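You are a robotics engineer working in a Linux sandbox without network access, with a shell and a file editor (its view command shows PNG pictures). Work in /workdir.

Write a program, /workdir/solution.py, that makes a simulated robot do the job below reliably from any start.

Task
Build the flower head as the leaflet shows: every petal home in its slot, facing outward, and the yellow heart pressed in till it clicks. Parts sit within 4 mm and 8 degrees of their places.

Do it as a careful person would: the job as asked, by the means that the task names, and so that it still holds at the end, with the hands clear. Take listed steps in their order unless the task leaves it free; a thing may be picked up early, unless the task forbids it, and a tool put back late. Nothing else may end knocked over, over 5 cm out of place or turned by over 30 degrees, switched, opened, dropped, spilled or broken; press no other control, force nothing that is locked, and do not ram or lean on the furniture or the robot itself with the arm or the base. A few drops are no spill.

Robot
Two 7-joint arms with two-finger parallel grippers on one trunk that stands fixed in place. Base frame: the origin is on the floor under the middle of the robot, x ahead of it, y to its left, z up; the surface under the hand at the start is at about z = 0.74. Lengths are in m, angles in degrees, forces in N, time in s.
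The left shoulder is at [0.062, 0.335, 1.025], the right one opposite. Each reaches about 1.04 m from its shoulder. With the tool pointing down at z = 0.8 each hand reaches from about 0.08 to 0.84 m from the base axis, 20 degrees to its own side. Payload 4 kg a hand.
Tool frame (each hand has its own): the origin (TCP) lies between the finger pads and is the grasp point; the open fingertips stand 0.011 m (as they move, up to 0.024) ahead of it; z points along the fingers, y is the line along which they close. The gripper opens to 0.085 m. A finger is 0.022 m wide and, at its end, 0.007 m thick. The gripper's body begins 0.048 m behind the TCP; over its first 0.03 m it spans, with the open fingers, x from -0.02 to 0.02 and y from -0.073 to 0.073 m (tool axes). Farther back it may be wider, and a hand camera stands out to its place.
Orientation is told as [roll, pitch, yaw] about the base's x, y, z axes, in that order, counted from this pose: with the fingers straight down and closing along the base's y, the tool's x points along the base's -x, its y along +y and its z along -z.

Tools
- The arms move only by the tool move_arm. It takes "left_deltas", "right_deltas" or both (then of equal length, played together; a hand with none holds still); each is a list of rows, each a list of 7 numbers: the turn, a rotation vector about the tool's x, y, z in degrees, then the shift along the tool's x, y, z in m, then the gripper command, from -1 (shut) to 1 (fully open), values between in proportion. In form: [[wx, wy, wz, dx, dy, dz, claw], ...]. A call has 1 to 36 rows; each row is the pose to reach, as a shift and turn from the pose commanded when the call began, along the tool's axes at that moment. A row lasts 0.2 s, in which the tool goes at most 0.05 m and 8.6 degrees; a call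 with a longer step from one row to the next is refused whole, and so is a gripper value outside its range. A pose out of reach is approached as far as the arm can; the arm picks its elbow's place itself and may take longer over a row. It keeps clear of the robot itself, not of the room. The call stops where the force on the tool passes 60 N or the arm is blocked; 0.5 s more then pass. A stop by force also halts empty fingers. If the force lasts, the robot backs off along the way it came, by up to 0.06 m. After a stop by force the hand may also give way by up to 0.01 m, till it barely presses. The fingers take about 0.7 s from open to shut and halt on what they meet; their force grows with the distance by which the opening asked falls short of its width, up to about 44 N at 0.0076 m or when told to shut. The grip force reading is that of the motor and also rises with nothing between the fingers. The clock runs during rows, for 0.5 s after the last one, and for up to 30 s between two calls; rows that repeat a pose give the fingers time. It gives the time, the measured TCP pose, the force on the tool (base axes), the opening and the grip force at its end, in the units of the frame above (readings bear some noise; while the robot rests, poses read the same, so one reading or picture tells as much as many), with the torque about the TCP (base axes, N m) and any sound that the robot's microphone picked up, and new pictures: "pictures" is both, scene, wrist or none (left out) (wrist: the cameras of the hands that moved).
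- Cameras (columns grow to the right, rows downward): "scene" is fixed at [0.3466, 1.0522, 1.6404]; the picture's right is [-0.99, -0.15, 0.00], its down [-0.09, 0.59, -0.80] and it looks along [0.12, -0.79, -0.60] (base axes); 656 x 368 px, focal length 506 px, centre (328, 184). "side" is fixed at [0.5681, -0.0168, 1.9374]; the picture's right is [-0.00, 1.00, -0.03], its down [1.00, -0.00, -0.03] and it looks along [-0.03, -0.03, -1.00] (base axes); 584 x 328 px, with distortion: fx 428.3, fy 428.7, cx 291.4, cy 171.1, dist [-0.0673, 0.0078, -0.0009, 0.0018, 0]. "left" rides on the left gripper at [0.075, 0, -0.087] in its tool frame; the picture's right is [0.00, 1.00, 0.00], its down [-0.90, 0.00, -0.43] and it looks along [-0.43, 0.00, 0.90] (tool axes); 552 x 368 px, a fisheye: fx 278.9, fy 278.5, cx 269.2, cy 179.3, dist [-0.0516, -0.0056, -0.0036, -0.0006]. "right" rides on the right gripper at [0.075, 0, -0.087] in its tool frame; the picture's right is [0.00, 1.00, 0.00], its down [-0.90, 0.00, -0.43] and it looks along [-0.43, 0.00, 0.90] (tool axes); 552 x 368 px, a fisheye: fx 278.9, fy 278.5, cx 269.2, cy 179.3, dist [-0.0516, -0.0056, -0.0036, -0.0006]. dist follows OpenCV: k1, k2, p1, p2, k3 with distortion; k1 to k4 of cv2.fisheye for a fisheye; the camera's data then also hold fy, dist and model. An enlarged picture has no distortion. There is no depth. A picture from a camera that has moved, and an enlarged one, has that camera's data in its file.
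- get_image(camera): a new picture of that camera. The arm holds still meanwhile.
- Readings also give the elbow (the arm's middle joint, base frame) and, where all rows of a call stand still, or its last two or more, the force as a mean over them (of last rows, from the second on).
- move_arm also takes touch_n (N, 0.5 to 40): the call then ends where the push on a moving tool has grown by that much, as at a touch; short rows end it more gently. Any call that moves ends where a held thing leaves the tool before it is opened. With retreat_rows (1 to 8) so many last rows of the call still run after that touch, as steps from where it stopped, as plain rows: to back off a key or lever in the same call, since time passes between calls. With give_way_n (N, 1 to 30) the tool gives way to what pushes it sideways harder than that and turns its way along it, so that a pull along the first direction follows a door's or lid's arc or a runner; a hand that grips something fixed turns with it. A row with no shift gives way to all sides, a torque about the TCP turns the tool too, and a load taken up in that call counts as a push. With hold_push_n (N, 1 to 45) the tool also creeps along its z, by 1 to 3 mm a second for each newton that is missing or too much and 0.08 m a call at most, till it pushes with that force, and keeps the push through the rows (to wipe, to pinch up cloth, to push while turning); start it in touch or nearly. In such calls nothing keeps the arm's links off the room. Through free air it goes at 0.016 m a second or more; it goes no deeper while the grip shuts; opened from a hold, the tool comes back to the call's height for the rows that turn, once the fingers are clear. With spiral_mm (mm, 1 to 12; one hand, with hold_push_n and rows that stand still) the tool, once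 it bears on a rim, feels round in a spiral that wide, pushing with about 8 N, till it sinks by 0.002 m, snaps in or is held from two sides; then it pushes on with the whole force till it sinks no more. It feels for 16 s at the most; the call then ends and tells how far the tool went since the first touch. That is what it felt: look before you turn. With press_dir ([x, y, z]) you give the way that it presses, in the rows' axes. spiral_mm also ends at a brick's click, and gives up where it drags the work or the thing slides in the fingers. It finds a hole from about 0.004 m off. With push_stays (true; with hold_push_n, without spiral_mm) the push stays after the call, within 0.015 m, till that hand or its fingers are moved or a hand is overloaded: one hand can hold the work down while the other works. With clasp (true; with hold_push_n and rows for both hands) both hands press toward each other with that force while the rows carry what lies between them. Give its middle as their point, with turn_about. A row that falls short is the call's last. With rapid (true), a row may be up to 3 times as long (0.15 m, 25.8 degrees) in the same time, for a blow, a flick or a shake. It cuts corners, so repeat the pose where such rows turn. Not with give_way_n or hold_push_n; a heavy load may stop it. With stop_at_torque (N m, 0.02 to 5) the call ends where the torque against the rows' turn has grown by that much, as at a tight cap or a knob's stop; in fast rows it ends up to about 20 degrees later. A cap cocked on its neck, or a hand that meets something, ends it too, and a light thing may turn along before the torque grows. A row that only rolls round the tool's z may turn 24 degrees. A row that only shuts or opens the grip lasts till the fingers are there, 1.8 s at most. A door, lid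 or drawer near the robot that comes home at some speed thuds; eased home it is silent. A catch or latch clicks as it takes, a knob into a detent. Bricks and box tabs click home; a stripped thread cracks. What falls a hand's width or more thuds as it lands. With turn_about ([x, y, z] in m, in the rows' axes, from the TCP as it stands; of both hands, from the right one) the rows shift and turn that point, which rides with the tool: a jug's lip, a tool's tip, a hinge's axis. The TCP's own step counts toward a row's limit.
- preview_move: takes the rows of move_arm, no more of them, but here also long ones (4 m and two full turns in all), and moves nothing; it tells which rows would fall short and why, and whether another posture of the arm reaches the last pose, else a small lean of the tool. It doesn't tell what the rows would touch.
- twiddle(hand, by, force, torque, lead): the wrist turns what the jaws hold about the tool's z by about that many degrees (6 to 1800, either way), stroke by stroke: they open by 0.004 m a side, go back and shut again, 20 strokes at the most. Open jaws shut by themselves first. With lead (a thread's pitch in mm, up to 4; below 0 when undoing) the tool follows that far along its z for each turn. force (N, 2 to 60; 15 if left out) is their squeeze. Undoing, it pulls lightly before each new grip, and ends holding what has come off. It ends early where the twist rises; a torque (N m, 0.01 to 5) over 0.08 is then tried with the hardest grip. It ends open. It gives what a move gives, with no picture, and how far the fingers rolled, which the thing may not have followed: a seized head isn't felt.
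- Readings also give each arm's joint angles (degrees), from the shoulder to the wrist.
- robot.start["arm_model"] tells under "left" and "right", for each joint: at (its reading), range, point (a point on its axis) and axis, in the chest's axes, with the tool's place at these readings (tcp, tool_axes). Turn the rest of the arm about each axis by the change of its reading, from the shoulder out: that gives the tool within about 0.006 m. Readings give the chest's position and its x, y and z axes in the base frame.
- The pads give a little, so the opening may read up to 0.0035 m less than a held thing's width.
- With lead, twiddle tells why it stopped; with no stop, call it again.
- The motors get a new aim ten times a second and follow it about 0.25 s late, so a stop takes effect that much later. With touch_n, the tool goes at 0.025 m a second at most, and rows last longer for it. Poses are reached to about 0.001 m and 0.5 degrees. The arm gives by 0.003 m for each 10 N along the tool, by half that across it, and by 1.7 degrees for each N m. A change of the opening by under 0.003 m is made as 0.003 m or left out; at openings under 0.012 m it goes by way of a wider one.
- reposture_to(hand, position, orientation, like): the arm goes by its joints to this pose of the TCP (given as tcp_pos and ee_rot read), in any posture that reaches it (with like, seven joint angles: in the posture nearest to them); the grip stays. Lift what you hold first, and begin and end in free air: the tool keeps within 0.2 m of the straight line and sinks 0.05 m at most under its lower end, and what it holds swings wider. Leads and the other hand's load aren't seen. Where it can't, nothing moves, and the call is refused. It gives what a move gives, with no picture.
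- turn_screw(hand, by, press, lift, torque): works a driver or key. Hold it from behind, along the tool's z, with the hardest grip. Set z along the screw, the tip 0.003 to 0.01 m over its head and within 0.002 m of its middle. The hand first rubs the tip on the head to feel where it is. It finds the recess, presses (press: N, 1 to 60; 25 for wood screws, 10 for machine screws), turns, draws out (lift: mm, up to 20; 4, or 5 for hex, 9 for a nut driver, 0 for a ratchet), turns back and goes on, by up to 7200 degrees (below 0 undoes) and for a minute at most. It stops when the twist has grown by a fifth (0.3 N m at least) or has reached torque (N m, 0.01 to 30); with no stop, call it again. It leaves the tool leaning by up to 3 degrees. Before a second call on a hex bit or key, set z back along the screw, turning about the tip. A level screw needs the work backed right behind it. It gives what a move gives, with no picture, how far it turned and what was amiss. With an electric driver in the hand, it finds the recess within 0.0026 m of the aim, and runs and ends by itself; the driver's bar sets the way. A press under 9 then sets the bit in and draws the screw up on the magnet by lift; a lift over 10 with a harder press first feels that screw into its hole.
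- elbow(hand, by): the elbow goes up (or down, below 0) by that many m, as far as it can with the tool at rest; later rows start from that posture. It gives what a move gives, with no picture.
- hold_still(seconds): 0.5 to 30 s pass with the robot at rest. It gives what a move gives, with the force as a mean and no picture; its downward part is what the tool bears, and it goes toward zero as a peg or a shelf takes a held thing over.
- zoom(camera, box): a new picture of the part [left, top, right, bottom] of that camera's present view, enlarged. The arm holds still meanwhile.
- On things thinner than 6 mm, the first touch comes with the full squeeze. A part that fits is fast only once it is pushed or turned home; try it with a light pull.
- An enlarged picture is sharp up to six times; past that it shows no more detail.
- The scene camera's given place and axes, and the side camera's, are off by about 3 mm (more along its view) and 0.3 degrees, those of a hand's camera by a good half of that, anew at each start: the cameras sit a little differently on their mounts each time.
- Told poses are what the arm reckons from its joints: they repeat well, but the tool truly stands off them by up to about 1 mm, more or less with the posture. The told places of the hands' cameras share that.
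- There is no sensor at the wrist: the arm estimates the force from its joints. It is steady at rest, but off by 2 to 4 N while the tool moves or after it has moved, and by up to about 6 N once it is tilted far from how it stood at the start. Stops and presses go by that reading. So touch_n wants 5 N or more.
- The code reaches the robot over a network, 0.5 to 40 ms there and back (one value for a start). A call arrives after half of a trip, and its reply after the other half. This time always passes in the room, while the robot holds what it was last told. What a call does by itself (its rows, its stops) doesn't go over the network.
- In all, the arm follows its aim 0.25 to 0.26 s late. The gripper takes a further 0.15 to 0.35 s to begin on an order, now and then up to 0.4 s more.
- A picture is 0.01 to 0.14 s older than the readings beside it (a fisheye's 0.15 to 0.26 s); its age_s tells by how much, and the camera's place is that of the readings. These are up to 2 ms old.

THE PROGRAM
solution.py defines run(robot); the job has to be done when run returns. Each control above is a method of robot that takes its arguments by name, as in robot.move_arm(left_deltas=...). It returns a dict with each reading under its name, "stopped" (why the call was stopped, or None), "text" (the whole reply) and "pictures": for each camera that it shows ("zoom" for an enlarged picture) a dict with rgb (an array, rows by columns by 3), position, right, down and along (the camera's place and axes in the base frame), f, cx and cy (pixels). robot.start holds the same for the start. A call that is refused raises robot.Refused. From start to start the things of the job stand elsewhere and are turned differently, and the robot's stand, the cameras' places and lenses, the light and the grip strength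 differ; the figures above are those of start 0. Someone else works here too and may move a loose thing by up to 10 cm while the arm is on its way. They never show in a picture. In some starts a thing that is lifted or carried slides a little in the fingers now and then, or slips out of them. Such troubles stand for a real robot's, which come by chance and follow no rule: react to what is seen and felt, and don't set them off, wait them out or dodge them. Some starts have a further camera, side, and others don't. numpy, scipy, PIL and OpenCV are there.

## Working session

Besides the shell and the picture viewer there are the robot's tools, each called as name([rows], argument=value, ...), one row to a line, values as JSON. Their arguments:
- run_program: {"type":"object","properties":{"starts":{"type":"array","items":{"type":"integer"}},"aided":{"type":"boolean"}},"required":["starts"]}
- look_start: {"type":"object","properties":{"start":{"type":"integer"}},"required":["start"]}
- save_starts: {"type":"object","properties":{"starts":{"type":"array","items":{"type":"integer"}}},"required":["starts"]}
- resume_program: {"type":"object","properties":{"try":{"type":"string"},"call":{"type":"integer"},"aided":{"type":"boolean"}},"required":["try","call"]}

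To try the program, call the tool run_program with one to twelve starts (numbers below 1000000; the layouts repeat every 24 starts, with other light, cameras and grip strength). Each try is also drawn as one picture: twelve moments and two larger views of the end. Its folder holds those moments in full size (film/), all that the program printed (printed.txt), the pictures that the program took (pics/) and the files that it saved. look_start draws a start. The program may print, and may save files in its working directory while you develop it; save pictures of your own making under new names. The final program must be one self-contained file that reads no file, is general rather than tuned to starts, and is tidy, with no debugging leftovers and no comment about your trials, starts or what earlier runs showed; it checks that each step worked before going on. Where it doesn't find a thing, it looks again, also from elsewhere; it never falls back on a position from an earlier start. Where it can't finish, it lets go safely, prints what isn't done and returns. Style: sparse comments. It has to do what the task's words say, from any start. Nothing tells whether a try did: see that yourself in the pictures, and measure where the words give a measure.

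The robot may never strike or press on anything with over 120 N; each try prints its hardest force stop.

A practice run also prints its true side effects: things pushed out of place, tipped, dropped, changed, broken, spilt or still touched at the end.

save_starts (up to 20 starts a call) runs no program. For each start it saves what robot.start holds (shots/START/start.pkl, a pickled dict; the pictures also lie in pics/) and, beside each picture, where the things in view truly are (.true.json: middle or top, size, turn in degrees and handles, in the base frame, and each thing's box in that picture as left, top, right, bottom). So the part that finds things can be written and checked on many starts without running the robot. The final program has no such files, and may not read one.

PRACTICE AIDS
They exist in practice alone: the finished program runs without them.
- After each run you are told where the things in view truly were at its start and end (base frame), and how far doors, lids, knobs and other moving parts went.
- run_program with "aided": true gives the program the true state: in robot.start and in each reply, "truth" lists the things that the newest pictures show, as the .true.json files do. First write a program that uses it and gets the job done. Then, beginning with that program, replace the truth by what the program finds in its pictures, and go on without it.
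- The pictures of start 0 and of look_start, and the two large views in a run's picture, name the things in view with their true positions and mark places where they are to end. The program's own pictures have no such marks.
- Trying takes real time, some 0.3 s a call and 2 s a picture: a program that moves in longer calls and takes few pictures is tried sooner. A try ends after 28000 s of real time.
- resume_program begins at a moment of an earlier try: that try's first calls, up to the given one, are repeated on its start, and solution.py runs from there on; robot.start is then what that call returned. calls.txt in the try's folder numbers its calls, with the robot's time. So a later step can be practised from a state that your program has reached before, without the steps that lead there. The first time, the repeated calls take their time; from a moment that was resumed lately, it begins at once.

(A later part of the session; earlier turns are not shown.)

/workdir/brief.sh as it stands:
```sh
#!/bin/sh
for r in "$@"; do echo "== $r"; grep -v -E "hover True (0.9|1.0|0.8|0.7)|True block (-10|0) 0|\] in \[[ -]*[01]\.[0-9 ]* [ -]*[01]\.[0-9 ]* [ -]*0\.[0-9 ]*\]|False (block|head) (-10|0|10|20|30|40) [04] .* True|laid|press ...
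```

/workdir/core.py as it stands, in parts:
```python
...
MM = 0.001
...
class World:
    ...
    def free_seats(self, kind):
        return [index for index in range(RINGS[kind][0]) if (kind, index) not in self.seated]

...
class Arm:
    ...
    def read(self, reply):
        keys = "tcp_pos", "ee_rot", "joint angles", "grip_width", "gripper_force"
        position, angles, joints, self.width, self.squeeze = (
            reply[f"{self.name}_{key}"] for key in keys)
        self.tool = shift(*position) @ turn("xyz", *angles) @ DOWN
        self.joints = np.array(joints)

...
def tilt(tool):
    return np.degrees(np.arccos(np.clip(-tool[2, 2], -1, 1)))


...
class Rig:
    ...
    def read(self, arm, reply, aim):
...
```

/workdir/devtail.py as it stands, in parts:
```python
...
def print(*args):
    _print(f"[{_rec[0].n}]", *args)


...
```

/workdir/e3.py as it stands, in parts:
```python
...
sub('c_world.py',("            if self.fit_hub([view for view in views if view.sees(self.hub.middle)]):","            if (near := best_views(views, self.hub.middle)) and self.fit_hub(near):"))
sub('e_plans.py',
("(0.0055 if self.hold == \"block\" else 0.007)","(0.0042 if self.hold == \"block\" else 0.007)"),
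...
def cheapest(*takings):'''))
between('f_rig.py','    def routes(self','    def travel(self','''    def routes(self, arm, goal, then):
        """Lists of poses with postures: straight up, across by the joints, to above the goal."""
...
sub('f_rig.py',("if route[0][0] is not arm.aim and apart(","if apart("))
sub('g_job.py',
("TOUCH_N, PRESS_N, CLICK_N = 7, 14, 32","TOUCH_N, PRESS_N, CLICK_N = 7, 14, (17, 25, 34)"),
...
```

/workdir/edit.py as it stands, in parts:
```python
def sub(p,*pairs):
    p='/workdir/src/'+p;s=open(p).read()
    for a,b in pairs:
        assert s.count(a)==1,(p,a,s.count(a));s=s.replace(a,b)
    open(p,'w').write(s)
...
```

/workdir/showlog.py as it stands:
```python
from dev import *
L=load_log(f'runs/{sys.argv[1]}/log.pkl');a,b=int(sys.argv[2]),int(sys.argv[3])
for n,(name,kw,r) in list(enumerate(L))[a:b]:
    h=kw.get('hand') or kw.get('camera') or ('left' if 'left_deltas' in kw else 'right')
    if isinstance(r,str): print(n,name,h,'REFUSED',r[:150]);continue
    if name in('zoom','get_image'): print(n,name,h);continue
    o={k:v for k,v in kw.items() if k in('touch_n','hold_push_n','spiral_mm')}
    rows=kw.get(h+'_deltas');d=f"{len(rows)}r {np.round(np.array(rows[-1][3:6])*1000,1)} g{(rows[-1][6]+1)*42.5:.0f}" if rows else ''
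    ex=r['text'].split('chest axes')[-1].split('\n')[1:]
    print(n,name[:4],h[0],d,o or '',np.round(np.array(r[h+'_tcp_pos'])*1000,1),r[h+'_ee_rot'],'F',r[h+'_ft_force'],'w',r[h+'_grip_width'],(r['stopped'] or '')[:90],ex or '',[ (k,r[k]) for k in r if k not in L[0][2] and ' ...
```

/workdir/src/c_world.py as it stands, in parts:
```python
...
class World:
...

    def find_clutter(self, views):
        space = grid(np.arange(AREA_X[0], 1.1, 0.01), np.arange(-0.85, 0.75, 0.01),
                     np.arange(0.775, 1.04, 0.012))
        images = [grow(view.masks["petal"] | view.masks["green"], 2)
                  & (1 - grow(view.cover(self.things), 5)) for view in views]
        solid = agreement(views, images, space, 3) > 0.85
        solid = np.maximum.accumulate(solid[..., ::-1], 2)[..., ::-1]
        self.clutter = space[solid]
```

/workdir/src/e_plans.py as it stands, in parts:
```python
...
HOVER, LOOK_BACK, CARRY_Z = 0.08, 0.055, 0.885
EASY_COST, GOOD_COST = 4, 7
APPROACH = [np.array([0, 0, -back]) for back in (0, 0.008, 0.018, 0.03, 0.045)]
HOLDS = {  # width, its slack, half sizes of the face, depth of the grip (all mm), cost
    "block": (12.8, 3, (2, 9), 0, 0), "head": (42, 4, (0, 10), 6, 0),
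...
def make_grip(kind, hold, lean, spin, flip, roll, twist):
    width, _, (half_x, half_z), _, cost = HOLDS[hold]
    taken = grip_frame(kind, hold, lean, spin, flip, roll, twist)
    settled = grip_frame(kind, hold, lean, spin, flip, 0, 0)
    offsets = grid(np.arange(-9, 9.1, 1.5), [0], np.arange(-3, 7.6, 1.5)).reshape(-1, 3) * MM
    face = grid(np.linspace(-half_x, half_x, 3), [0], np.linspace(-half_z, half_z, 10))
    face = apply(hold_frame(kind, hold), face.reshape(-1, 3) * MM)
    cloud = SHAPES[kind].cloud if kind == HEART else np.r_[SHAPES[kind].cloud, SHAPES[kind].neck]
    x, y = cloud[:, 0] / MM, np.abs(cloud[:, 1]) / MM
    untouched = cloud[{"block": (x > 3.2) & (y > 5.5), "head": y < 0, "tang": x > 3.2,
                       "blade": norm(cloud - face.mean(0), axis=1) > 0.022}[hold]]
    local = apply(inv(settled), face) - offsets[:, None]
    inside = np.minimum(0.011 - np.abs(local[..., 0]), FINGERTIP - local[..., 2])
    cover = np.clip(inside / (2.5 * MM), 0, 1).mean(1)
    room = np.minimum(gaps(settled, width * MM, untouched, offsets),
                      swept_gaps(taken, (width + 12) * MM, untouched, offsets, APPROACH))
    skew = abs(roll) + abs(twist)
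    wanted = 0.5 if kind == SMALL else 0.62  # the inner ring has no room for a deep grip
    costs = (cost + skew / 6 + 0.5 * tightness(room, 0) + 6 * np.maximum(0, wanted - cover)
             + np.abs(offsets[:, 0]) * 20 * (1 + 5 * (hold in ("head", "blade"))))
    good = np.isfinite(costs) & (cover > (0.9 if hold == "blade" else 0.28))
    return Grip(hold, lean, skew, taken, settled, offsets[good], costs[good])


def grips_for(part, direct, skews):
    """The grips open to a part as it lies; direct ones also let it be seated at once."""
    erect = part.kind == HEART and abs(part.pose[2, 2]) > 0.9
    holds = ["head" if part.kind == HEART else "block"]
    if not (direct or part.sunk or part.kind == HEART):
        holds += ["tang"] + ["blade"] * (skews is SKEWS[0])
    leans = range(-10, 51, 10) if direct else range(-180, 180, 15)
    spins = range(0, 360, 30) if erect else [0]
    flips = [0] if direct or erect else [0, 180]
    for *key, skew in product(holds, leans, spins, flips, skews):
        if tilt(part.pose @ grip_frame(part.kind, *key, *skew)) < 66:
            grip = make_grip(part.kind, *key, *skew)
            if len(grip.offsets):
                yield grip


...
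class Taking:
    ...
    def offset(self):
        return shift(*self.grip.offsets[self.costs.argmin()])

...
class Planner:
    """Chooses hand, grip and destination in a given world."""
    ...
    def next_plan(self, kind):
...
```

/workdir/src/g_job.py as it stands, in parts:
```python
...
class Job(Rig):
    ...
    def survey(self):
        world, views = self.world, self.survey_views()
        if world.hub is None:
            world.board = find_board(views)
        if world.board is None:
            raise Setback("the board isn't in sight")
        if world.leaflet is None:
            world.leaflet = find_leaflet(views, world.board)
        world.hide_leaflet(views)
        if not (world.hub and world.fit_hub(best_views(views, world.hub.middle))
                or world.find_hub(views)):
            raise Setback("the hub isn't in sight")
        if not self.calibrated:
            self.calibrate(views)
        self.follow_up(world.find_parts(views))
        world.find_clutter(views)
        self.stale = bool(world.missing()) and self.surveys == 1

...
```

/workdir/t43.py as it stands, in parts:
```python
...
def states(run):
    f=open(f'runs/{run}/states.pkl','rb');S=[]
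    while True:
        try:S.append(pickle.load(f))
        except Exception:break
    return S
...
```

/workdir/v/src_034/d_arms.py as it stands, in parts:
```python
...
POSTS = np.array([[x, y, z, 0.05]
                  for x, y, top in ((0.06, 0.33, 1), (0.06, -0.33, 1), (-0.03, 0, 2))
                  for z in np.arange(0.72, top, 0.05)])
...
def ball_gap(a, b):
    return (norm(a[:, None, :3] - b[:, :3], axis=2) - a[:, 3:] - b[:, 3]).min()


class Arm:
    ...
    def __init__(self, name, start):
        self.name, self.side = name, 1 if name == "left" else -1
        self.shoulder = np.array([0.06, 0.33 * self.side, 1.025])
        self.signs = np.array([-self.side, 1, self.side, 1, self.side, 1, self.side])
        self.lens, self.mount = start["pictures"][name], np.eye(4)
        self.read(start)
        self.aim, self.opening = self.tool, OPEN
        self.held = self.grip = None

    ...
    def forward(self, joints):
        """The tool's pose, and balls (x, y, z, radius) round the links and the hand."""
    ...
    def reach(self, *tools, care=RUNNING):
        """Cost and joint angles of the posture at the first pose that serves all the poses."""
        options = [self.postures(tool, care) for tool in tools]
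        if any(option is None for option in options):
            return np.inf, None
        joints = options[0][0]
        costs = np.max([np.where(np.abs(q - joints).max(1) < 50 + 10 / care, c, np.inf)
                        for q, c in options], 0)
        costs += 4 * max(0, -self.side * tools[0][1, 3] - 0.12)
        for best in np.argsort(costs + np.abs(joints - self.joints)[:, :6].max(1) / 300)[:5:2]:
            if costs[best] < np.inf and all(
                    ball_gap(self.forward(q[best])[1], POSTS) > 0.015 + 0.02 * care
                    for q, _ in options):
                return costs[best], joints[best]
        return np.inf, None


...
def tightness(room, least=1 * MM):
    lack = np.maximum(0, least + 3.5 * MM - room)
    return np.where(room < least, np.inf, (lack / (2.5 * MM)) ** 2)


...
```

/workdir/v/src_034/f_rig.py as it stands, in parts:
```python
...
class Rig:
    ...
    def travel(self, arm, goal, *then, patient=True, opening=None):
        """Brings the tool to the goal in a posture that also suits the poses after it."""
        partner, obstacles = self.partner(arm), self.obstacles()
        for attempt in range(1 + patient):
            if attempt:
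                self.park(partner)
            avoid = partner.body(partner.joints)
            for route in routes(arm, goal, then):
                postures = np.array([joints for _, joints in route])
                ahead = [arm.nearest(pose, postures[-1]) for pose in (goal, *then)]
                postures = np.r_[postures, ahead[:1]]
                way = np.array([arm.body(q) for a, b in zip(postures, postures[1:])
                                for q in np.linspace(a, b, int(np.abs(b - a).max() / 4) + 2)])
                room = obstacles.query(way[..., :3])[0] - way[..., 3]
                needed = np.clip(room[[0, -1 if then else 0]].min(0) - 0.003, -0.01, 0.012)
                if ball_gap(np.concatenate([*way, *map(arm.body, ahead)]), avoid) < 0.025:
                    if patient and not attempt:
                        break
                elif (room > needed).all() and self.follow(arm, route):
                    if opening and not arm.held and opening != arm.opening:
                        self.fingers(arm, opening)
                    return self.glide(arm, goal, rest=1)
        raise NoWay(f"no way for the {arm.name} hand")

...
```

View /workdir/v/b.png

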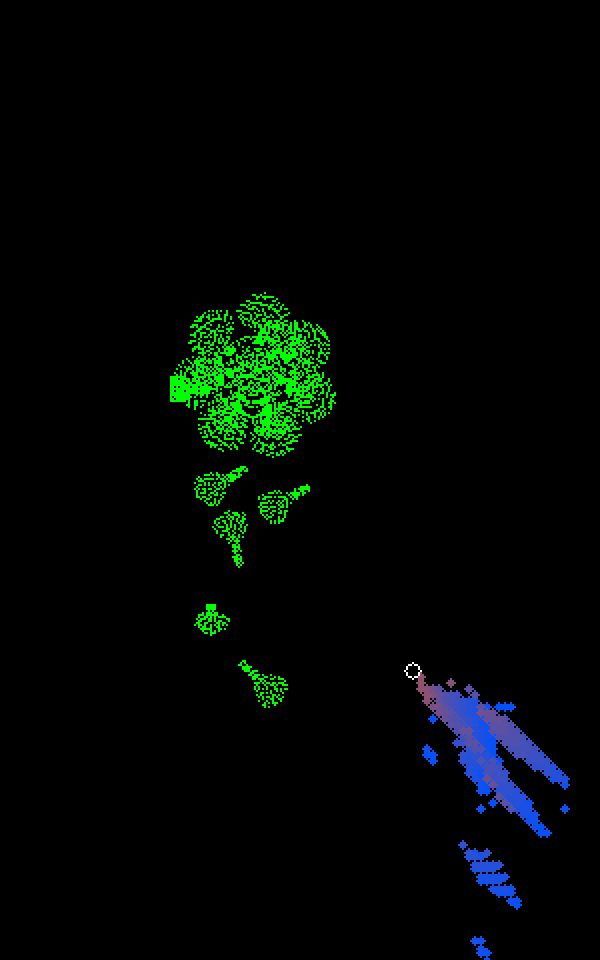

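View /workdir/runs/036_start14/film.png

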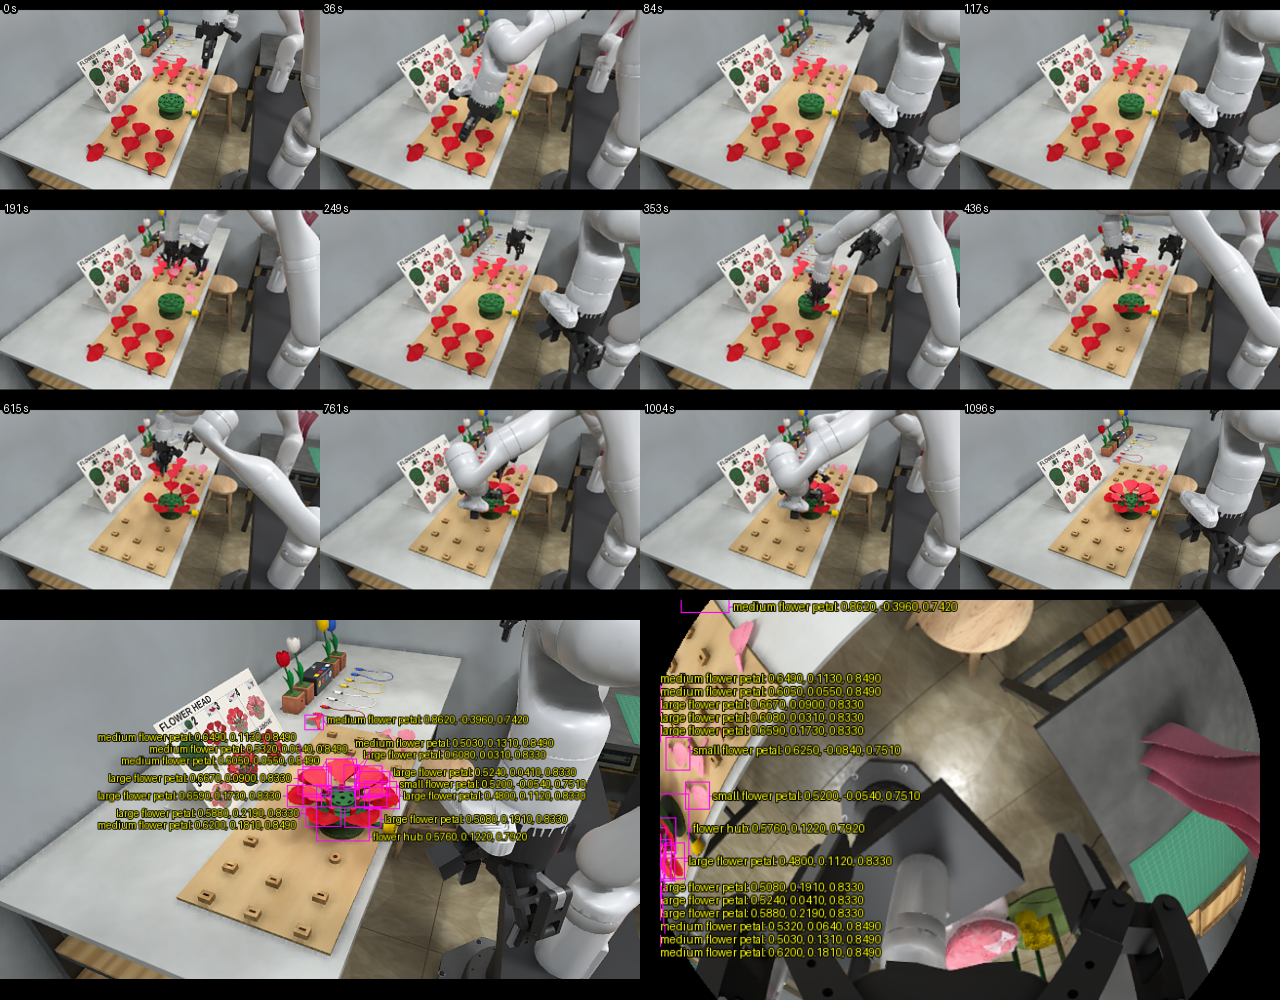

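```bash
cd /workdir; ./brief.sh 036_start17 036_start72; python3 showlog.py 036_start17 648 660 | cut -c1-250
```

```text
== 036_start17
[61] unexplained [] missing []
[61] found {0: 7, 1: 6, 2: 5, 3: 1} [(3, [507.0, 248.0, 764.0], [-88.0, 0.0, 80.0]), (1, [783.0, -232.0, 753.0], [10.0, 0.0, 48.0]), (2, [445.0, -388.0, 758.0], [-180.0, 1.0, 65.0]), (2, [41
[152] PICK right small petal False tip 0 0 0 [0. 0. 0.] 53.2 True
[203] unexplained [] missing []
[203] found {0: 7, 1: 6, 3: 1, 2: 5} [(3, [507.0, 248.0, 763.0], [-89.0, 0.0, 79.0]), (1, [517.0, 154.0, 761.0], [-180.0, 0.0, 47.0]), (1, [783.0, -232.0, 753.0], [11.0, 1.0, 48.0]), (2, [41
[303] PICK left large petal True block 10 0 8 [ 0.  0. -3.] 3.4 True
[320] hover True 0.38 147.0 [-0.7 -0.  -2.4  0.5  4.4  0. ]
[355] PICK left large petal True block 30 0 28 [-4.5  0.   0. ] 2.9 True
[650] PICK left small petal False block 20 8 45 [6. 0. 0.] 6.6 True
[656] Setback: the left hand didn't arrive: out of reach.
[693] unexplained [] missing []
[693] found {3: 1, 2: 3} [(3, [507.0, 248.0, 763.0], [-89.0, 0.0, 80.0]), (2, [446.0, -388.0, 757.0], [-179.0, 0.0, 65.0]), (2, [364.0, -71.0, 745.0], [65.0, -0.0, -91.0]), (2, [409.0, -262.
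[747] PICK right small petal False blade 30 0 55 [0. 0. 3.] 16.8 False
[815] PICK right small petal False tip 0 0 0 [0. 0. 0.] 23.4 True
[866] unexplained [array([ 840., -450.,  785.])] missing []
[866] found {3: 1, 2: 1} [(3, [507.0, 248.0, 763.0], [-89.0, 0.0, 79.0]), (2, [410.0, -255.0, 757.0], [-149.0, -1.0, 67.0])]
[866] PICK right small petal False tip 0 0 0 [0. 0. 0.] 25.6 True
[917] unexplained [] missing []
[917] found {3: 1, 2: 1} [(3, [508.0, 248.0, 763.0], [-89.0, 0.0, 80.0]), (2, [420.0, -240.0, 757.0], [-151.0, 1.0, 68.0])]
[1054] The flower head is built.
cpu 273 calls 1056 refused 0
== 036_start72
[62] unexplained [] missing []
[62] found {0: 7, 1: 6, 2: 5, 3: 1} [(3, [552.0, 121.0, 765.0], [-23.0, 0.0, 79.0]), (0, [721.0, 392.0, 753.0], [-87.0, -2.0, 25.0]), (2, [410.0, -399.0, 756.0], [137.0, 1.0, 67.0]), (2, [40
[220] PICK left large petal True block 10 0 8 [ 3.  0. -3.] 2.7 True
[246] PICK left large petal True block 20 0 18 [-3.   0.  -1.5] 2.9 True
[283]    home? True (0, 3) 3 0.9 [ 1.6 -0.1 -1.4  0.5  0.2  0.3]
[448] Setback: no way for the left hand.
[590] PICK left small petal False block 90 15 40 [9.  0.  1.5] 11.1 False
[702] The flower head is built.
cpu 117 calls 704 refused 1
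648 move l 7r [-10.6  -0.1 -89.1] g17  [572.2 -35.6 955.3] [-0.1, -10.2, 37.7] F [0.7, -0.3, -0.8] w 0.0168   
649 move l 1r [-0.  0.  0.] g85  [572.3 -35.6 955.3] [-0.1, -10.2, 37.7] F [0.8, -0.2, -0.5] w 0.0851   
650 zoom left
651 repo r   [ 249.6 -559.8 1079.9] [0.1, 0.1, 140.2] F [0.8, -1.6, 0.6] w 0.0851   
652 move r 2r [0. 0. 0.] g85  [ 249.7 -559.9 1080. ] [0.1, 0.1, 140.1] F [0.7, -1.7, 0.6] w 0.0851   
653 move l 2r [ -7.8  -0.1 -43.6] g85  [571.8 -35.9 999.5] [-0.1, -10.2, 37.7] F [1.6, 1.1, -0.7] w 0.0851   
654 repo l   [ 386.7 -377.8  999.9] [7.2, 44.3, 179.9] F [2.5, 0.3, -0.4] w 0.0851   
655 move l 4r [-77.6 -10.   78.4] g85  [ 386.5 -377.6  889.2] [7.3, 44.5, -179.8] F [1.9, 0.7, 0.5] w 0.0851   
656 move l 4r [-48.2  -6.2  48.8] g85  [ 386.6 -377.7  852.3] [7.2, 44.5, -179.9] F [1.1, 1.9, -0.3] w 0.0851   [('left hand out of reach, approached as far as the arm can', 'row 2 (row 2: the arm would meet the other arm; short by 0.033 m and 0.0 de
657 move l 3r [ 76.8   9.9 -77.6] g85  [ 385.8 -377.4  962.6] [7.2, 44.3, -179.9] F [1.9, 0.0, -3.1] w 0.0851   
658 repo l   [ 572.   136.  1059.7] [0.0, 38.0, -169.9] F [3.0, -1.2, 0.1] w 0.0851   
659 move l 2r [0. 0. 0.] g85  [ 571.9  136.  1059.8] [-0.1, 38.0, -169.9] F [3.0, -1.2, 0.2] w 0.0851   
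```

```bash
cd /workdir; cat src/b_vision.py; sed -n 45,160p src/c_world.py
```

```text
# ---------------------------------------------------------------- pictures

PALENESS = (0.21, 0.45)  # between the shades of large, medium and small petals


class View:
    """A picture with its camera, its colour maps and the robot's own parts that it shows."""

    def __init__(self, picture, mount, grippers=(), links=()):
        self.picture, self.mount = picture, mount
        self.grippers, self.links = grippers, links
        self.size = picture["rgb"].shape[:2]
        self.focal = np.array([picture["f"], picture.get("fy", picture["f"])])
        self.centre = np.array([picture["cx"], picture["cy"]]) - 0.5
        self.fisheye = picture.get("model") == "fisheye"
        self.told = shift(*picture["position"])
        u, _, vt = np.linalg.svd(np.c_[picture["right"], picture["down"], picture["along"]])
        self.told[:3, :3] = u @ vt
        self.drawn = {}

    @property
    def camera(self):
        return self.told @ self.mount

    @property
    def eye(self):
        return self.camera[:3, 3]

    def project(self, points):
        camera = self.camera
        local = (points - camera[:3, 3]) @ camera[:3, :3]
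        flat, depth = local[..., :2], local[..., 2:]
        if not self.fisheye:
            return np.clip(flat / np.maximum(depth, 1e-4) * self.focal + self.centre, -9e3, 9e3)
        radius = np.maximum(norm(flat, axis=-1, keepdims=True), 1e-9)
        angle = np.arctan2(radius, depth)
        bend = np.polyval([*self.picture["dist"][::-1], 1], np.minimum(angle, 1.2) ** 2)
        return flat * (angle * bend / radius) * self.focal + self.centre

    def scale(self, point):
        """Pixels to the metre at that point."""
        return self.focal[0] / norm(point - self.eye)

    def sees(self, point):
        return bool(sample(self.clear, self.project(point)))

    @cached_property
    def colours(self):
        red, green, blue = cv2.split(self.picture["rgb"].astype(np.float32))
        return {"petal": (red + blue) / 2 - green, "pale": (green + blue) / 2,
                "green": green - (red + blue) / 2, "yellow": 0.55 * green - blue}

    @cached_property
    def masks(self):
        smooth = cv2.GaussianBlur(self.picture["rgb"].astype(np.float32), (0, 0), 0.7)
        red, green, blue = cv2.split(smooth + 8)
        warm, cool = np.log(red / green), np.log(blue / green)
        masks = {"petal": (warm + 0.8 * cool > 0.22) & (warm > 0.15) & (red > 60),
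                 "green": (warm < -0.3) & (cool < -0.15) & (green > 40),
                 "yellow": (cool + 1.5 * np.abs(warm) < -0.38) & (np.abs(warm) < 0.3)
                 | (cool < -1.5) & (np.abs(warm - 0.2) < 0.65),
                 "wood": (np.abs(warm - 0.22) < 0.17) & (np.abs(cool + 0.42) < 0.27) & (red > 90),
                 "grey": (np.abs(warm) < 0.16) & (np.abs(cool) < 0.2) & (green > 75)}
        return {name: mask.astype(np.uint8) for name, mask in masks.items()}

    @cached_property
    def shades(self):
        """The kind of part that each pixel's colour points to; the petals grow paler inward."""
        red, green, blue = cv2.split(cv2.GaussianBlur(self.picture["rgb"], (0, 0), 0.7) + 0.5)
        kinds = np.digitize((green + blue) / (2 * red), PALENESS) * self.masks["petal"]
        kinds[self.masks["yellow"] > 0] = HEART
        return cv2.erode(kinds.astype(np.uint8), np.ones((3, 3)))

    @cached_property
    def clear(self):
        """Where the picture shows the room and not the robot or the lens's border."""
        return self.beside(self.grippers)

    def beside(self, grippers):
        hidden = np.zeros(self.size, np.uint8)
        camera = self.camera
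        for tool, opening in grippers:
            for box in apply(tool, box_points(opening, 3)):
                box = box[(box - camera[:3, 3]) @ camera[:3, 2] > 12 * MM]
                if len(box) > 2:
                    fill(hidden, self.project(box))
        for point in self.links:
            if (point - camera[:3, 3]) @ camera[:3, 2] > 0.03:
                fill(hidden, self.project(point + circle(0.05, 0, 8) @ camera[:3, :3].T))
        if self.fisheye:
            pixels = grid(*map(np.arange, self.size))[..., ::-1]
            hidden[norm((pixels - self.centre) / self.focal, axis=2) > 0.96] = 1
        return 1 - cv2.dilate(hidden, np.ones((7, 7)), borderValue=1)

    def blocked(self, points):
        """Whether a gripper stands between the camera and each of the points."""
        hit = np.zeros(len(points), bool)
        for tool, opening in self.grippers:
            centres, halves, axes = gripper_boxes(opening)
            start, end = ((apply(inv(tool), at) - centres[:, None]) @ axes
                          for at in (points, [self.eye]))
            walls = np.multiply.outer((-1, 1), halves[:, None] + 2 * MM)
            near, far = np.sort((walls - start) / (end - start + 1e-12), 0)
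            hit |= (near.max(2).clip(0) < far.min(2).clip(max=0.85)).any(0)
        return hit

    def draw(self, thing, colour=None):
        """The mask of the thing, or of its cells of one colour."""
        key = thing.kind, thing.sunk, colour, thing.pose.tobytes(), self.mount.tobytes()
        if key not in self.drawn:
            if len(self.drawn) > 45:
                self.drawn.clear()
            cells = [cell for shade, cell in thing.shape.cells if colour in (None, shade)
                     and not (thing.sunk and cell[:, 2].max() <= 0)]
            pixels = self.project(apply(thing.pose, np.concatenate(cells)))
            mask, first = np.zeros(self.size, np.uint8), 0
            if (pixels.max(0) > 0).all() and (pixels.min(0) < self.size[::-1]).all():
                for cell in cells:
                    fill(mask, pixels[first:first + len(cell)])
                    first += len(cell)
            self.drawn[key] = np.packbits(mask, axis=1)
        return np.unpackbits(self.drawn[key], axis=1, count=self.size[1])

    def cover(self, things):
        mask = np.zeros(self.size, np.uint8)
        for thing in things:
            mask |= self.draw(thing)
        return mask


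def fill(mask, pixels):
    cv2.fillConvexPoly(mask, cv2.convexHull((pixels * 16).astype(np.int32)), 1, shift=4)


def sample(image, pixels):
    column, row = np.moveaxis(np.rint(pixels).astype(int), -1, 0)
    inside = (row >= 0) & (row < image.shape[0]) & (column >= 0) & (column < image.shape[1])
    return image[row * inside, column * inside] * inside


def grow(mask, pixels):
    return cv2.dilate(mask, np.ones((2 * int(pixels) + 1,) * 2, np.uint8))


def find_edges(image, pixels, normals, reach):
    """How far along each normal the image falls most steeply; nan where it doesn't."""
    steps = np.arange(-reach - 3, reach + 3.01, 0.5)
    lines = (pixels[:, None] + steps[:, None] * normals[:, None]).astype(np.float32)
    values = cv2.remap(image, lines, None, cv2.INTER_LINEAR, borderMode=cv2.BORDER_REPLICATE)
    slope = -2 * gaussian_filter1d(values, 2, axis=1, order=1)
    before, here, after = slope[:, 5:-7], slope[:, 6:-6], slope[:, 7:-5]
    steps = steps[6:-6]
    merit = here * (here >= before) * (here > after) * np.exp(-0.7 * (steps / (reach + 1)) ** 2)
    best = np.arange(len(pixels)), merit.argmax(1)
    bend = np.minimum(before[best] - 2 * here[best] + after[best], -1e-6)
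    offset = steps[best[1]] + np.clip(0.25 * (before[best] - after[best]) / bend, -0.5, 0.5)
    return np.where((merit[best] > 0) & (here[best] > 3), offset, np.nan)


class Sight:
    """What one view can tell about one thing among others."""

    def __init__(self, view, thing, others):
        self.view = view
        self.scale = view.scale(thing.middle)
        low = BOARD_Z + 0.06
        darker = [o for o in others if HUB < o.kind < thing.kind < HEART]
        front = [o for o in others if o.kind >= thing.kind or (thing.held and o in darker)
                 or (thing.middle[2] < low and (thing.kind == HEART or o.middle[2] > low))]
        clear = view.beside(()) if thing.held else view.clear
        self.free = clear & (1 - grow(view.cover(front), 1 + self.scale * MM))
        self.behind = view.cover([o for o in darker if o not in front])

    def edges(self, thing, reach):
        """Outline points, their pixel gain for a shift, and the offset of the edge seen there."""
        view, shape, axes = self.view, thing.shape, thing.pose[:3, :3]
        a, b, face, other_face, inward = shape.edges.transpose(1, 0, 2)
        toward = apply(inv(thing.pose), view.eye) - a
        outline = (toward * face).sum(1) * (toward * other_face).sum(1) <= 0
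        if thing.sunk:
            outline &= np.minimum(a[:, 2], b[:, 2]) >= 0
        counts = np.clip(norm(b - a, axis=1) / max(3 / self.scale, 1.5 * MM), 1, 12).astype(int)
        counts *= outline
        which = np.repeat(np.arange(len(a)), counts)
        share = (np.arange(len(which)) - (np.cumsum(counts) - counts)[which] + 0.5) / counts[which]
        points = apply(thing.pose, a[which] + share[:, None] * (b - a)[which])
        pixels = view.project(points)
        gains = (view.project(points[:, None] + 1e-5 * np.eye(3)) - pixels[:, None]) / 1e-5
        along = unit(np.einsum("ni,nij->nj", (b - a)[which] @ axes.T, gains))
        normals = along[:, ::-1] * [1, -1]
        gains = np.einsum("nij,nj->ni", gains, normals)
        sign = -np.sign((gains * (inward[which] @ axes.T)).sum(1))[:, None]
        normals, gains = normals * sign, gains * sign
        outside = pixels + normals * (2 + 0.4 * MM * self.scale)
        keep = sample(self.free, outside) & sample(self.free, pixels - 2 * normals) > 0
        if thing.kind != HUB:
            keep &= sample(view.draw(thing), outside) == 0
        if thing.held:
            keep &= ~view.blocked(points)
        colours = np.where(sample(self.behind, outside), "pale", shape.edge_colours[which])
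        offsets = np.full(len(points), np.nan)
        for colour in set(colours[keep]):
            chosen = keep & (colours == colour)
            offsets[chosen] = find_edges(view.colours[colour], pixels[chosen], normals[chosen],
                                         int(np.clip(reach * self.scale, 2, 45)))
        return points[keep], gains[keep], offsets[keep]


@dataclass
class Match:
    support: float  # share of the outline that lies on an edge in the pictures
    count: float


def fit(thing, views, others, leeway, reaches, axes=np.eye(3), slop=0.7, mount=None, riders=()):
    """Moves the thing till its outline lies on the edges in the views.

    leeway: how far it may be off along and about the axes (mm, degrees). reaches: the search
    width of each round (mm). slop: how far each camera may be off (mm). A mount that is given
    is corrected too. The outlines of riders, which sit loosely on the thing, count less."""
    if not views:
        return Match(0.0, 0)
    sights = [(n, member, Sight(view, member, [o for o in others if o is not member]))
              for (n, view), member in product(enumerate(views), (thing, *riders))]
    sigma = np.r_[np.multiply(leeway[:3], MM), np.radians(leeway[3:]), [2 * MM] * 3, [0.003] * 3,
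                  np.repeat(np.broadcast_to(slop, len(views)), 3) * MM]
    whiten = np.diag(1 / sigma)
    whiten[:6, :6] = whiten[:6, :6] @ np.kron(np.eye(2), axes.T)
    prior, start, drift = whiten.T @ whiten, thing.pose, np.zeros(len(sigma))
    for reach in np.multiply(reaches, MM):
        rows, offsets, blurs, trusts = [], [], [], []
        for n, member, sight in sights:
            own, rides = slice(12 + 3 * n, 15 + 3 * n), member is not thing
            pose = moved(thing.pose, drift[own])
            seen = replace(member, pose=pose @ inv(start) @ member.pose if rides else pose)
            points, gains, offset = sight.edges(seen, reach + rides * MM)
            row = np.zeros((len(points), len(sigma)))
            row[:, :6] = np.c_[gains, np.cross(points - pose[:3, 3], gains)]
            row[:, own] = gains
            if mount is not None:
                frame, rays = sight.view.camera[:3, :3], points - sight.view.eye
                row[:, 6:12] = -np.c_[gains @ frame, np.cross(rays, gains) @ frame]
            rows.append(row)
            offsets.append(offset)
            blurs.append(np.full(len(points), 0.45 + (0.25 + 0.5 * rides) * MM * sight.scale))
            trusts.append(np.full(len(points), 0.2 if rides else 1.0))
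        rows, offsets, blurs, trusts = map(np.concatenate, (rows, offsets, blurs, trusts))
        count, found = trusts.sum(), ~np.isnan(offsets)
        rows, offsets = rows[found] / blurs[found, None], offsets[found] / blurs[found]
        drift[:6] = difference(start, thing.pose)
        if mount is not None:
            drift[6:12] = difference(np.eye(4), mount)
        step = np.zeros(len(sigma))
        for slack in (4, 2, 1, 1):
            misses = offsets - rows @ step
            weights = 0.5 * trusts[found] / (1 + (misses / max(1, slack * reach / (5 * MM))) ** 2)
            normal = rows.T @ (rows * weights[:, None]) + prior
            step = np.linalg.solve(normal, rows.T @ (weights * offsets) - prior @ drift)
        drift += step
        thing.pose = moved(thing.pose, step[:3], step[3:6])
        if mount is not None:
            mount[:] = mount @ moved(np.eye(4), step[6:9], step[9:12])
    hits = trusts[found] @ (np.abs(offsets - rows @ step) < 1.3)
    return Match(hits / max(count, 12), count)


def filled(thing, views, others):
    """The share of the thing's visible area that has its colour."""
    right = total = 0.0
    for view in views:
        free = Sight(view, thing, others).free
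        weight = 1 / view.scale(thing.middle) ** 2
        for colour in {shade for shade, _ in thing.shape.cells}:
            area = cv2.erode(view.draw(thing, colour), np.ones((3, 3))) & free
            shown = view.masks[colour] if thing.kind < HEART else (
                view.masks["green"] | view.masks["yellow"])
            right += weight * cv2.countNonZero(area & shown)
            total += weight * cv2.countNonZero(area)
    return right / max(total, 1e-4)



def probe_score(views, probes, options):
    return sum(weight * agreement(views, [v.masks[colour] for v in views],
                                  placed(options, points)).mean(1)
               for colour, points, weight in probes)


def find_board(views):
    plane = grid(np.arange(*AREA_X, 0.005), np.arange(*AREA_Y, 0.005), [BOARD_Z])[:, :, 0]
    wood = agreement(views, [v.masks["wood"] - 0.5 * v.masks["grey"] for v in views], plane)
    share = uniform_filter(wood, tuple((BOARD_HALF / 0.0025).astype(int)), mode="constant")
    if share.max() < 0.3:
        return None
    probes = []
    for margin, weight in ((-6, 1), (-2, 1), (2, -1), (6, -1)):
        corners = rectangle(*(BOARD_HALF + margin * MM), BOARD_Z)
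        probes.append(("wood", np.linspace(corners, np.roll(corners, 1, 0), 30).reshape(-1, 3),
                       weight))
    start = [*plane.reshape(-1, 3)[share.argmax(), :2], 0]
    (x, y, bearing), _ = climb(lambda o: probe_score(views, probes, o), start, (0.005, 0.005, 2))
    return shift(x, y, BOARD_Z) @ turn("z", bearing)


def find_leaflet(views, board):
    """The frame of the sheet behind the board: y along its lower edge, z up its face."""
    sheet = shift(z=TABLE_Z) @ turn("y", LEAFLET_LEAN)
    probes, blank = [], []
    for colour, y, z, radius in LEAFLET_DRAWINGS:
        ring = [(circle(r, 0, 8)[:, ::-1] + [0, y, z]) * MM for r in (radius - 9, radius + 16)]
        probes.append((colour, apply(sheet, ring[0]), 1 / 7))
        blank.append(apply(sheet, ring[1]))
    probes.append(("grey", np.concatenate(blank), 1))
    options = grid(board[0, 3] + np.arange(0.17, 0.35, 0.015),
                   board[1, 3] + np.arange(-0.24, 0.25, 0.02), np.arange(-24, 25, 6)).reshape(-1, 3)
    starts = options[np.argsort(-probe_score(views, probes, options))[:3]]
    (x, y, bearing), score = max((climb(lambda o: probe_score(views, probes, o), start,
                                        (0.008, 0.008, 3), 3) for start in starts),
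                                 key=lambda found: found[1])
    return shift(x, y) @ turn("z", bearing) @ sheet if score > 1.1 else None


def resting(kind, attitude):
    """The part in that attitude with its lowest point at height 0 and its middle at x = y = 0."""
    shape = SHAPES[kind]
    x, y, _ = apply(attitude, shape.middle)
    return shift(-x, -y, -apply(attitude, shape.cloud)[:, 2].min()) @ attitude


def attitudes(kind, unusual):
    lying = LYING_PITCH[kind]
    if kind == HEART:
        return [turn("y", pitch) for pitch in ((30, 55, 105, 135, 180) if unusual else (0, lying))]
    if not unusual:
        return [turn("y", pitch) for pitch in (2.5, *range(lying + 17, 10, -17))]
    return [turn("XY", roll, pitch) for roll in (-70, -35, 0, 35, 70)
            for pitch in range(0, 360, 30 if abs(roll) < 50 else 60)]


def best_views(views, point, things=()):
    """The views that see the point: first near and steep ones, with no thing in the way."""
    def rank(view):
        covered = sample(view.cover(things), view.project(point))
        return norm(view.eye - point) / unit(view.eye - point)[2] ** 2 * (1 + 3 * covered)

    return sorted((view for view in views if view.sees(point)), key=rank)[:7]


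def paleness(thing, views):
    ratios = []
    for view in views:
        area = cv2.erode(view.draw(thing), np.ones((3, 3))) & view.clear & view.masks["petal"]
        red, green, blue = view.picture["rgb"][area > 0].T.astype(float)
        ratios.append((green + blue) / (2 * red + 1))
    ratios = np.concatenate(ratios)
    return np.median(ratios) if len(ratios) else 0.0


class World:
    """What is known of the table: fixed things, the hub, seated parts and loose parts."""

    def __init__(self):
        self.board = self.leaflet = self.hub = None
        self.seated, self.loose = {}, []
        self.attempts = Counter()  # for each seat and each place on the board
        room = grid(*(np.arange(*span, 0.02) for span in ((0.2, 1), (-0.8, 0.8), (0.86, 1.01))))
        self.clutter = room[room[..., 2] < 0.87 + (room[..., 0] - 0.62).clip(0)]

    @property
    def things(self):
        return [self.hub, *self.seated.values(), *self.loose] if self.hub else []

    def others(self, thing):
        return [other for other in self.things if other is not thing]

    def seat_pose(self, kind, index):
        return self.hub.pose @ seat(kind, index)

    def seated_part(self, kind, index):
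        return Thing(kind, self.seat_pose(kind, index) @ turn("y", SEATED_PITCH[kind]), sunk=True)

    def free_seats(self, kind):
        return [index for index in range(RINGS[kind][0]) if (kind, index) not in self.seated]

    def missing(self):
        counts = Counter(thing.kind for thing in self.things)
        return [kind for kind, ring in enumerate(RINGS) if counts[kind] < ring[0]]

    def off_board(self, points):
        """How far the points lie beyond the board's edge; negative on the board."""
        return (np.abs(apply(inv(self.board), points)[..., :2]) - BOARD_HALF).max(-1)

    def brink(self, points):
        """How far the points lie in the strip along the board's front, where the table ends."""
        return np.maximum(0, BRINK - BOARD_HALF[0] - apply(inv(self.board), points)[..., 0])

    def floor(self, points):
```

```bash
cd /workdir; grep -n -B4 -A6 "448\] Setback" runs/036_start72/printed.txt | cut -c1-200; python3 showlog.py 036_start72 440 452 | cut -c1-300; cat edit.py
```

```text
42-[411] PICK right medium petal True block 0 0 3 [7.5 0.  0. ] 3.0 True
43-[426] hover True 0.91 80.0 [-0.3 -0.1  0.7  0.8  0.4 -0.1]
44-[431] in [0.8 0.4 0.3]
45-[446] PICK left small petal False block 10 0 55 [6.  0.  1.5] 2.7 True
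46:[448] Setback: no way for the left hand.
47-[448] PICK right small petal True block 0 0 3 [7.5 0.  3. ] 0.7 True
48-[465] hover True 0.93 30.0 [ 0.1  0.1  0.5  0.1  0.  -0. ]
49-[470] in [0.1 0.  0.5]
50-[474] PICK right small petal False block 20 4 47 [6. 0. 0.] 5.0 True
51-[489] hover True 0.95 139.0 [ 0.3  0.1  0.1 -1.  -0.4  0.4]
52-[494] in [ 0.7  0.5 -0. ]
440 zoom right
441 repo r   [ 493.8  -50.5 1029.2] [0.0, -10.1, -0.2] F [0.2, -0.5, 0.5] w 0.0851   
442 move r 2r [0. 0. 0.] g85  [ 493.8  -50.4 1029.2] [0.0, -10.1, -0.2] F [0.2, -0.5, 0.5] w 0.0851   
443 zoom right
444 repo r   [ 517.4 -106.9 1028.8] [-0.3, -9.9, 45.0] F [0.4, -0.9, -0.3] w 0.0851   
445 move r 2r [0. 0. 0.] g85  [ 517.4 -106.9 1028.6] [-0.3, -9.9, 45.0] F [0.4, -0.9, -0.3] w 0.0851   
446 zoom right
447 repo r   [ 250.2 -559.8 1079.9] [-0.2, 0.0, 139.9] F [-0.6, 0.3, -0.7] w 0.0851   
448 move r 2r [0. 0. 0.] g85  [ 250.2 -559.8 1079.9] [-0.2, 0.0, 139.9] F [-0.6, 0.3, -0.7] w 0.0851   
449 repo r   [ 492.7 -317.2  929.8] [0.0, 2.8, -89.8] F [-0.7, -0.9, -0.1] w 0.0851   
450 move r 3r [-2.6 -0.  47.5] g85  [ 492.8 -317.2  882. ] [-0.1, 2.8, -89.8] F [0.3, -0.1, 1.2] w 0.0851   
451 move r 3r [-1.7 -0.  31.5] g85  [ 492.3 -317.4  850.6] [0.0, 2.9, -89.8] F [0.7, 0.8, 0.6] w 0.0851   
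def sub(p,*pairs):
    p='/workdir/src/'+p;s=open(p).read()
    for a,b in pairs:
        assert s.count(a)==1,(p,a,s.count(a));s=s.replace(a,b)
    open(p,'w').write(s)
def between(p,a,b,new):
    p='/workdir/src/'+p;s=open(p).read()
    assert s.count(a)==1,(a,s.count(a));i=s.index(a);j=s.index(b,i) if b else len(s)
    open(p,'w').write(s[:i]+new+s[j:])
```

```bash
cd /workdir; cp -r src v/src_036; cat > e4.py <<'E'
from edit import *
sub('e_plans.py',
('''    costs = (cost + skew / 6 + 0.5 * tightness(room, 0) + 6 * np.maximum(0, wanted - cover)
             + np.abs(offsets[:, 0]) * 20 * (1 + 5 * (hold in ("head", "blade"))))
''','''    shallow = np.maximum(0, 4.5 - offsets[:, 2] / MM) * (lean not in DIRECT_LEANS)
    costs = (cost + skew / 6 + 0.5 * tightness(room, 0) + 6 * np.maximum(0, wanted - cover)
             + np.abs(offsets[:, 0]) * 20 * (1 + 5 * (hold in ("head", "blade"))) + shallow / 6)
'''),
('''    leans = range(-10, 51, 10) if direct else range(-180, 180, 15)
''','''    leans = DIRECT_LEANS if direct else range(-180, 180, 15)
'''),
('''EASY_COST, GOOD_COST = 4, 7
''','''EASY_COST, GOOD_COST = 4, 7
DIRECT_LEANS = range(-10, 51, 10)
'''))
sub('d_arms.py',
('''        self.signs = np.array''','''        self.posts = np.r_[POSTS, [[*self.shoulder * [1, -1, 1], 0.09]]]
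        self.signs = np.array'''),
('''ball_gap(self.forward(q[best])[1], POSTS)''','''ball_gap(self.forward(q[best])[1], self.posts)'''))
sub('f_rig.py',
('''                if ball_gap(np.concatenate([*way''','''                needed = np.minimum(needed, np.maximum.accumulate(room) - 0.003)
                if ball_gap(np.concatenate([*way'''))
sub('c_world.py',
('''    def find_clutter(self, views):
''','''    def find_clutter(self, views, spared):
        """Other things on the table; seen from one side, they may seem to reach over parts."""
'''),
('''        self.clutter = space[solid]
''','''        for part in self.loose:
            solid &= norm((space - part.middle)[..., :2], axis=-1) >= spared
        self.clutter = space[solid]
'''))
sub('g_job.py',('world.find_clutter(views)','world.find_clutter(views, 0.03 * min(self.setbacks, 4))'))
E
python3 e4.py; grep -n "DIRECT_LEANS" src/*.py
```

```text
src/e_plans.py:5:DIRECT_LEANS = range(-10, 51, 10)
src/e_plans.py:74:    shallow = np.maximum(0, 4.5 - offsets[:, 2] / MM) * (lean not in DIRECT_LEANS)
src/e_plans.py:87:    leans = DIRECT_LEANS if direct else range(-180, 180, 15)
```

```bash
cd /workdir; sed -i 's/(lean not in DIRECT_LEANS)/(abs(lean) > DIRECT_LEANS[-1])/' src/e_plans.py; grep -n "find_clutter" *.py | grep -v -E "^(core|solution|e4)"; python3 t43.py >/dev/null; cat > t45.py <<'E'
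"""replan logged picks with the present source"""
from t43 import *
for run in sys.argv[1:]:
    S=states(run);print(run)
    T=open(f'runs/{run}/printed.txt').read().splitlines()
    for n,s in S:
        old=[l for l in T if l.startswith(f'[{n}] PICK') and l.endswith('False')]
        if not old: continue
        s=pickle.loads(s)
        if any(a.held for a in s['arms']) or s['stale']: continue
        for a in s['arms']: a.posts=np.r_[POSTS,[[*a.shoulder*[1,-1,1],0.09]]]
        w=s['world'];due=next(k for k in range(4) if w.free_seats(k))
        if s['checked']<due: continue
        p=Planner(w,s['arms'],s['failures']).next_plan(due)
        print('  ',old[0][:90],'=>',p.arm.name,p.part.kind,p.grip.hold,p.grip.lean,p.grip.skew,round(tilt(p.tool)),p.offset[:3,3]/MM,round(p.cost,1),p.direct)
E
python3 t45.py 036_start78 036_start14 036_start17 & python3 t45.py 034_start58 036_start12 036_start13 036_start72 > v/o2.txt; wait; cat v/o2.txt
```

```text
t41.py:19:for n in('find_hub','find_parts','find_clutter','fit_hub'):wrap(World,n)
036_start78
   [63] PICK left heart False head 90 0 9 [ 0.  0. -3.] 2.1 False => left 3 head 90 0 9 [0.  0.  4.5] 2.1 False
   [433] PICK right medium petal False block 45 4 4 [7.5 0.  7.5] 7.1 False => right 1 block 45 4 4 [7.5 0.  7.5] 7.1 False
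   [613] PICK right small petal False block 45 28 27 [7.5 0.  3. ] 11.9 False => right 2 block 45 28 27 [7.5 0.  3. ] 11.9 False
036_start14
   [62] PICK right small petal False block 60 0 2 [9.  0.  7.5] 3.7 False => right 2 block 60 0 2 [9.  0.  7.5] 3.7 False
   [93] PICK right small petal False block 60 0 1 [9.  0.  7.5] 4.9 False => right 2 block 60 0 1 [9.  0.  7.5] 4.9 False
   [390] PICK right medium petal True block 0 8 8 [7.5 0.  3. ] 9.1 False => right 1 block 0 8 8 [7.5 0.  3. ] 9.1 False
   [477] PICK right medium petal False block 75 0 27 [-1.5  0.   1.5] 8.3 False => right 1 block 75 0 27 [-1.5  0.   1.5] 8.8 False
036_start17
   [61] PICK right medium petal True block 0 0 2 [-7.5  0.   4.5] 7.0 False => right 1 block 0 0 2 [-7.5  0.   4.5] 7.0 False
   [92] PICK left small petal True block 0 0 3 [7.5 0.  3. ] 8.2 False => left 2 block 0 0 3 [7.5 0.  3. ] 8.2 False
   [124] PICK right small petal False block 60 0 2 [-9.   0.   7.5] 4.8 False => right 2 block 60 0 2 [-9.   0.   7.5] 4.8 False
   [523] PICK right medium petal False block 60 0 12 [-7.5  0.   7.5] 4.4 False => right 1 block 60 0 12 [-7.5  0.   7.5] 4.4 False
   [693] PICK right small petal False block 60 0 5 [9.  0.  7.5] 7.3 False => right 2 block 60 0 5 [9.  0.  7.5] 7.3 False
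   [747] PICK right small petal False blade 30 0 55 [0. 0. 3.] 16.8 False => right 2 blade 30 0 55 [0. 0. 3.] 16.8 False
   [917] PICK left small petal False block 75 0 7 [0.  0.  1.5] 4.6 False => left 2 block 75 0 7 [0.  0.  1.5] 5.1 False
   [988] PICK left heart False head 75 0 5 [ 0.  0. -3.] 1.8 False => left 3 head 75 0 5 [0.  0.  4.5] 2.5 False
034_start58
   [61] PICK right small petal False block 75 0 26 [0. 0. 0.] 6.4 False => right 2 block 75 0 26 [0. 0. 0.] 7.2 False
   [93] PICK left small petal False block 60 0 2 [9.  0.  7.5] 4.6 False => left 2 block 60 0 2 [9.  0.  7.5] 4.6 False
   [567] PICK right small petal False block 90 0 6 [0.  0.  1.5] 4.3 False => right 2 block 90 0 6 [0.  0.  1.5] 4.8 False
   [619] PICK right small petal False blade 0 0 49 [0. 0. 3.] 14.9 False => right 2 blade 0 0 49 [0. 0. 3.] 14.9 False
036_start12
   [62] PICK left heart False head 120 0 39 [ 3.  0. -3.] 5.1 False => left 3 head 120 0 39 [4.5 0.  4.5] 6.1 False
   [91] PICK left small petal False block 75 0 21 [0.  0.  1.5] 4.2 False => left 2 block 75 0 21 [0.  0.  1.5] 4.7 False
   [119] PICK left small petal False block 60 0 2 [9.  0.  7.5] 5.0 False => right 2 block 60 0 2 [9.  0.  7.5] 4.6 False
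   [460] PICK right medium petal False block 60 0 13 [-7.5  0.   7.5] 4.6 False => right 1 block 60 0 13 [-7.5  0.   7.5] 4.6 False
036_start13
   [63] PICK right small petal False block 75 0 13 [0.  0.  1.5] 3.8 False => right 2 block 75 0 13 [0.  0.  1.5] 4.3 False
   [564] PICK right small petal False block 75 0 7 [0.  0.  1.5] 4.0 False => right 2 block 60 0 8 [9.  0.  7.5] 4.2 False
036_start72
   [62] PICK right heart False head 90 0 11 [ 0.  0. -3.] 1.9 False => right 3 head 90 0 11 [0.  0.  4.5] 1.9 False
   [527] PICK right small petal False block 75 0 8 [-9.   0.   4.5] 5.2 False => right 2 block 75 0 8 [-9.   0.   4.5] 5.2 False
   [590] PICK left small petal False block 90 15 40 [9.  0.  1.5] 11.1 False => left 2 block 90 15 40 [9.  0.  1.5] 11.6 FalseTraceback (most recent call last):
  File "/workdir/t43.py", line 14, in <module>
    _,pose,rest=j.planner().best_spot(arm,part,arm.grip,np.zeros(1))
                ~~~~~~~~~~~~~~~~~~~~~^^^^^^^^^^^^^^^^^^^^^^^^^^^^^^^
  File "/workdir/core.py", line 1484, in best_spot
    for (pitch, roll), (spot_cost, rest) in product(RELEASES, self.free_spots(part)):
                                                              ~~~~~~~~~~~~~~~^^^^^^
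  File "/workdir/core.py", line 1474, in free_spots
    plan = later.direct_plan(Thing(part.kind, pose), 1)
  File "/workdir/core.py", line 1437, in direct_plan
    for taking in sorted(self.takings(part, grips_for(part, True, skews)), key=bound):
                  ~~~~~~^^^^^^^^^^^^^^^^^^^^^^^^^^^^^^^^^^^^^^^^^^^^^^^^^^^^^^^^^^^^^
  File "/workdir/core.py", line 1342, in takings
    costs = {arm: arm.reach(moved(tool, way_in[0]), tool, moved(tool, way_out[2]),
                  ~~~~~~~~~^^^^^^^^^^^^^^^^^^^^^^^^^^^^^^^^^^^^^^^^^^^^^^^^^^^^^^^
                            care=PLANNING)[0] for arm in self.arms}
                            ^^^^^^^^^^^^^^
  File "/workdir/core.py", line 1105, in reach
    if costs[best] < np.inf and all(
                                ~~~^
            ball_gap(self.forward(q[best])[1], self.posts) > 0.015 + 0.02 * care
            ^^^^^^^^^^^^^^^^^^^^^^^^^^^^^^^^^^^^^^^^^^^^^^^^^^^^^^^^^^^^^^^^^^^^
            for q, _ in options):
            ^^^^^^^^^^^^^^^^^^^^
  File "/workdir/core.py", line 1106, in <genexpr>
    ball_gap(self.forward(q[best])[1], self.posts) > 0.015 + 0.02 * care
                                       ^^^^^^^^^^
AttributeError: 'Arm' object has no attribute 'posts'
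```

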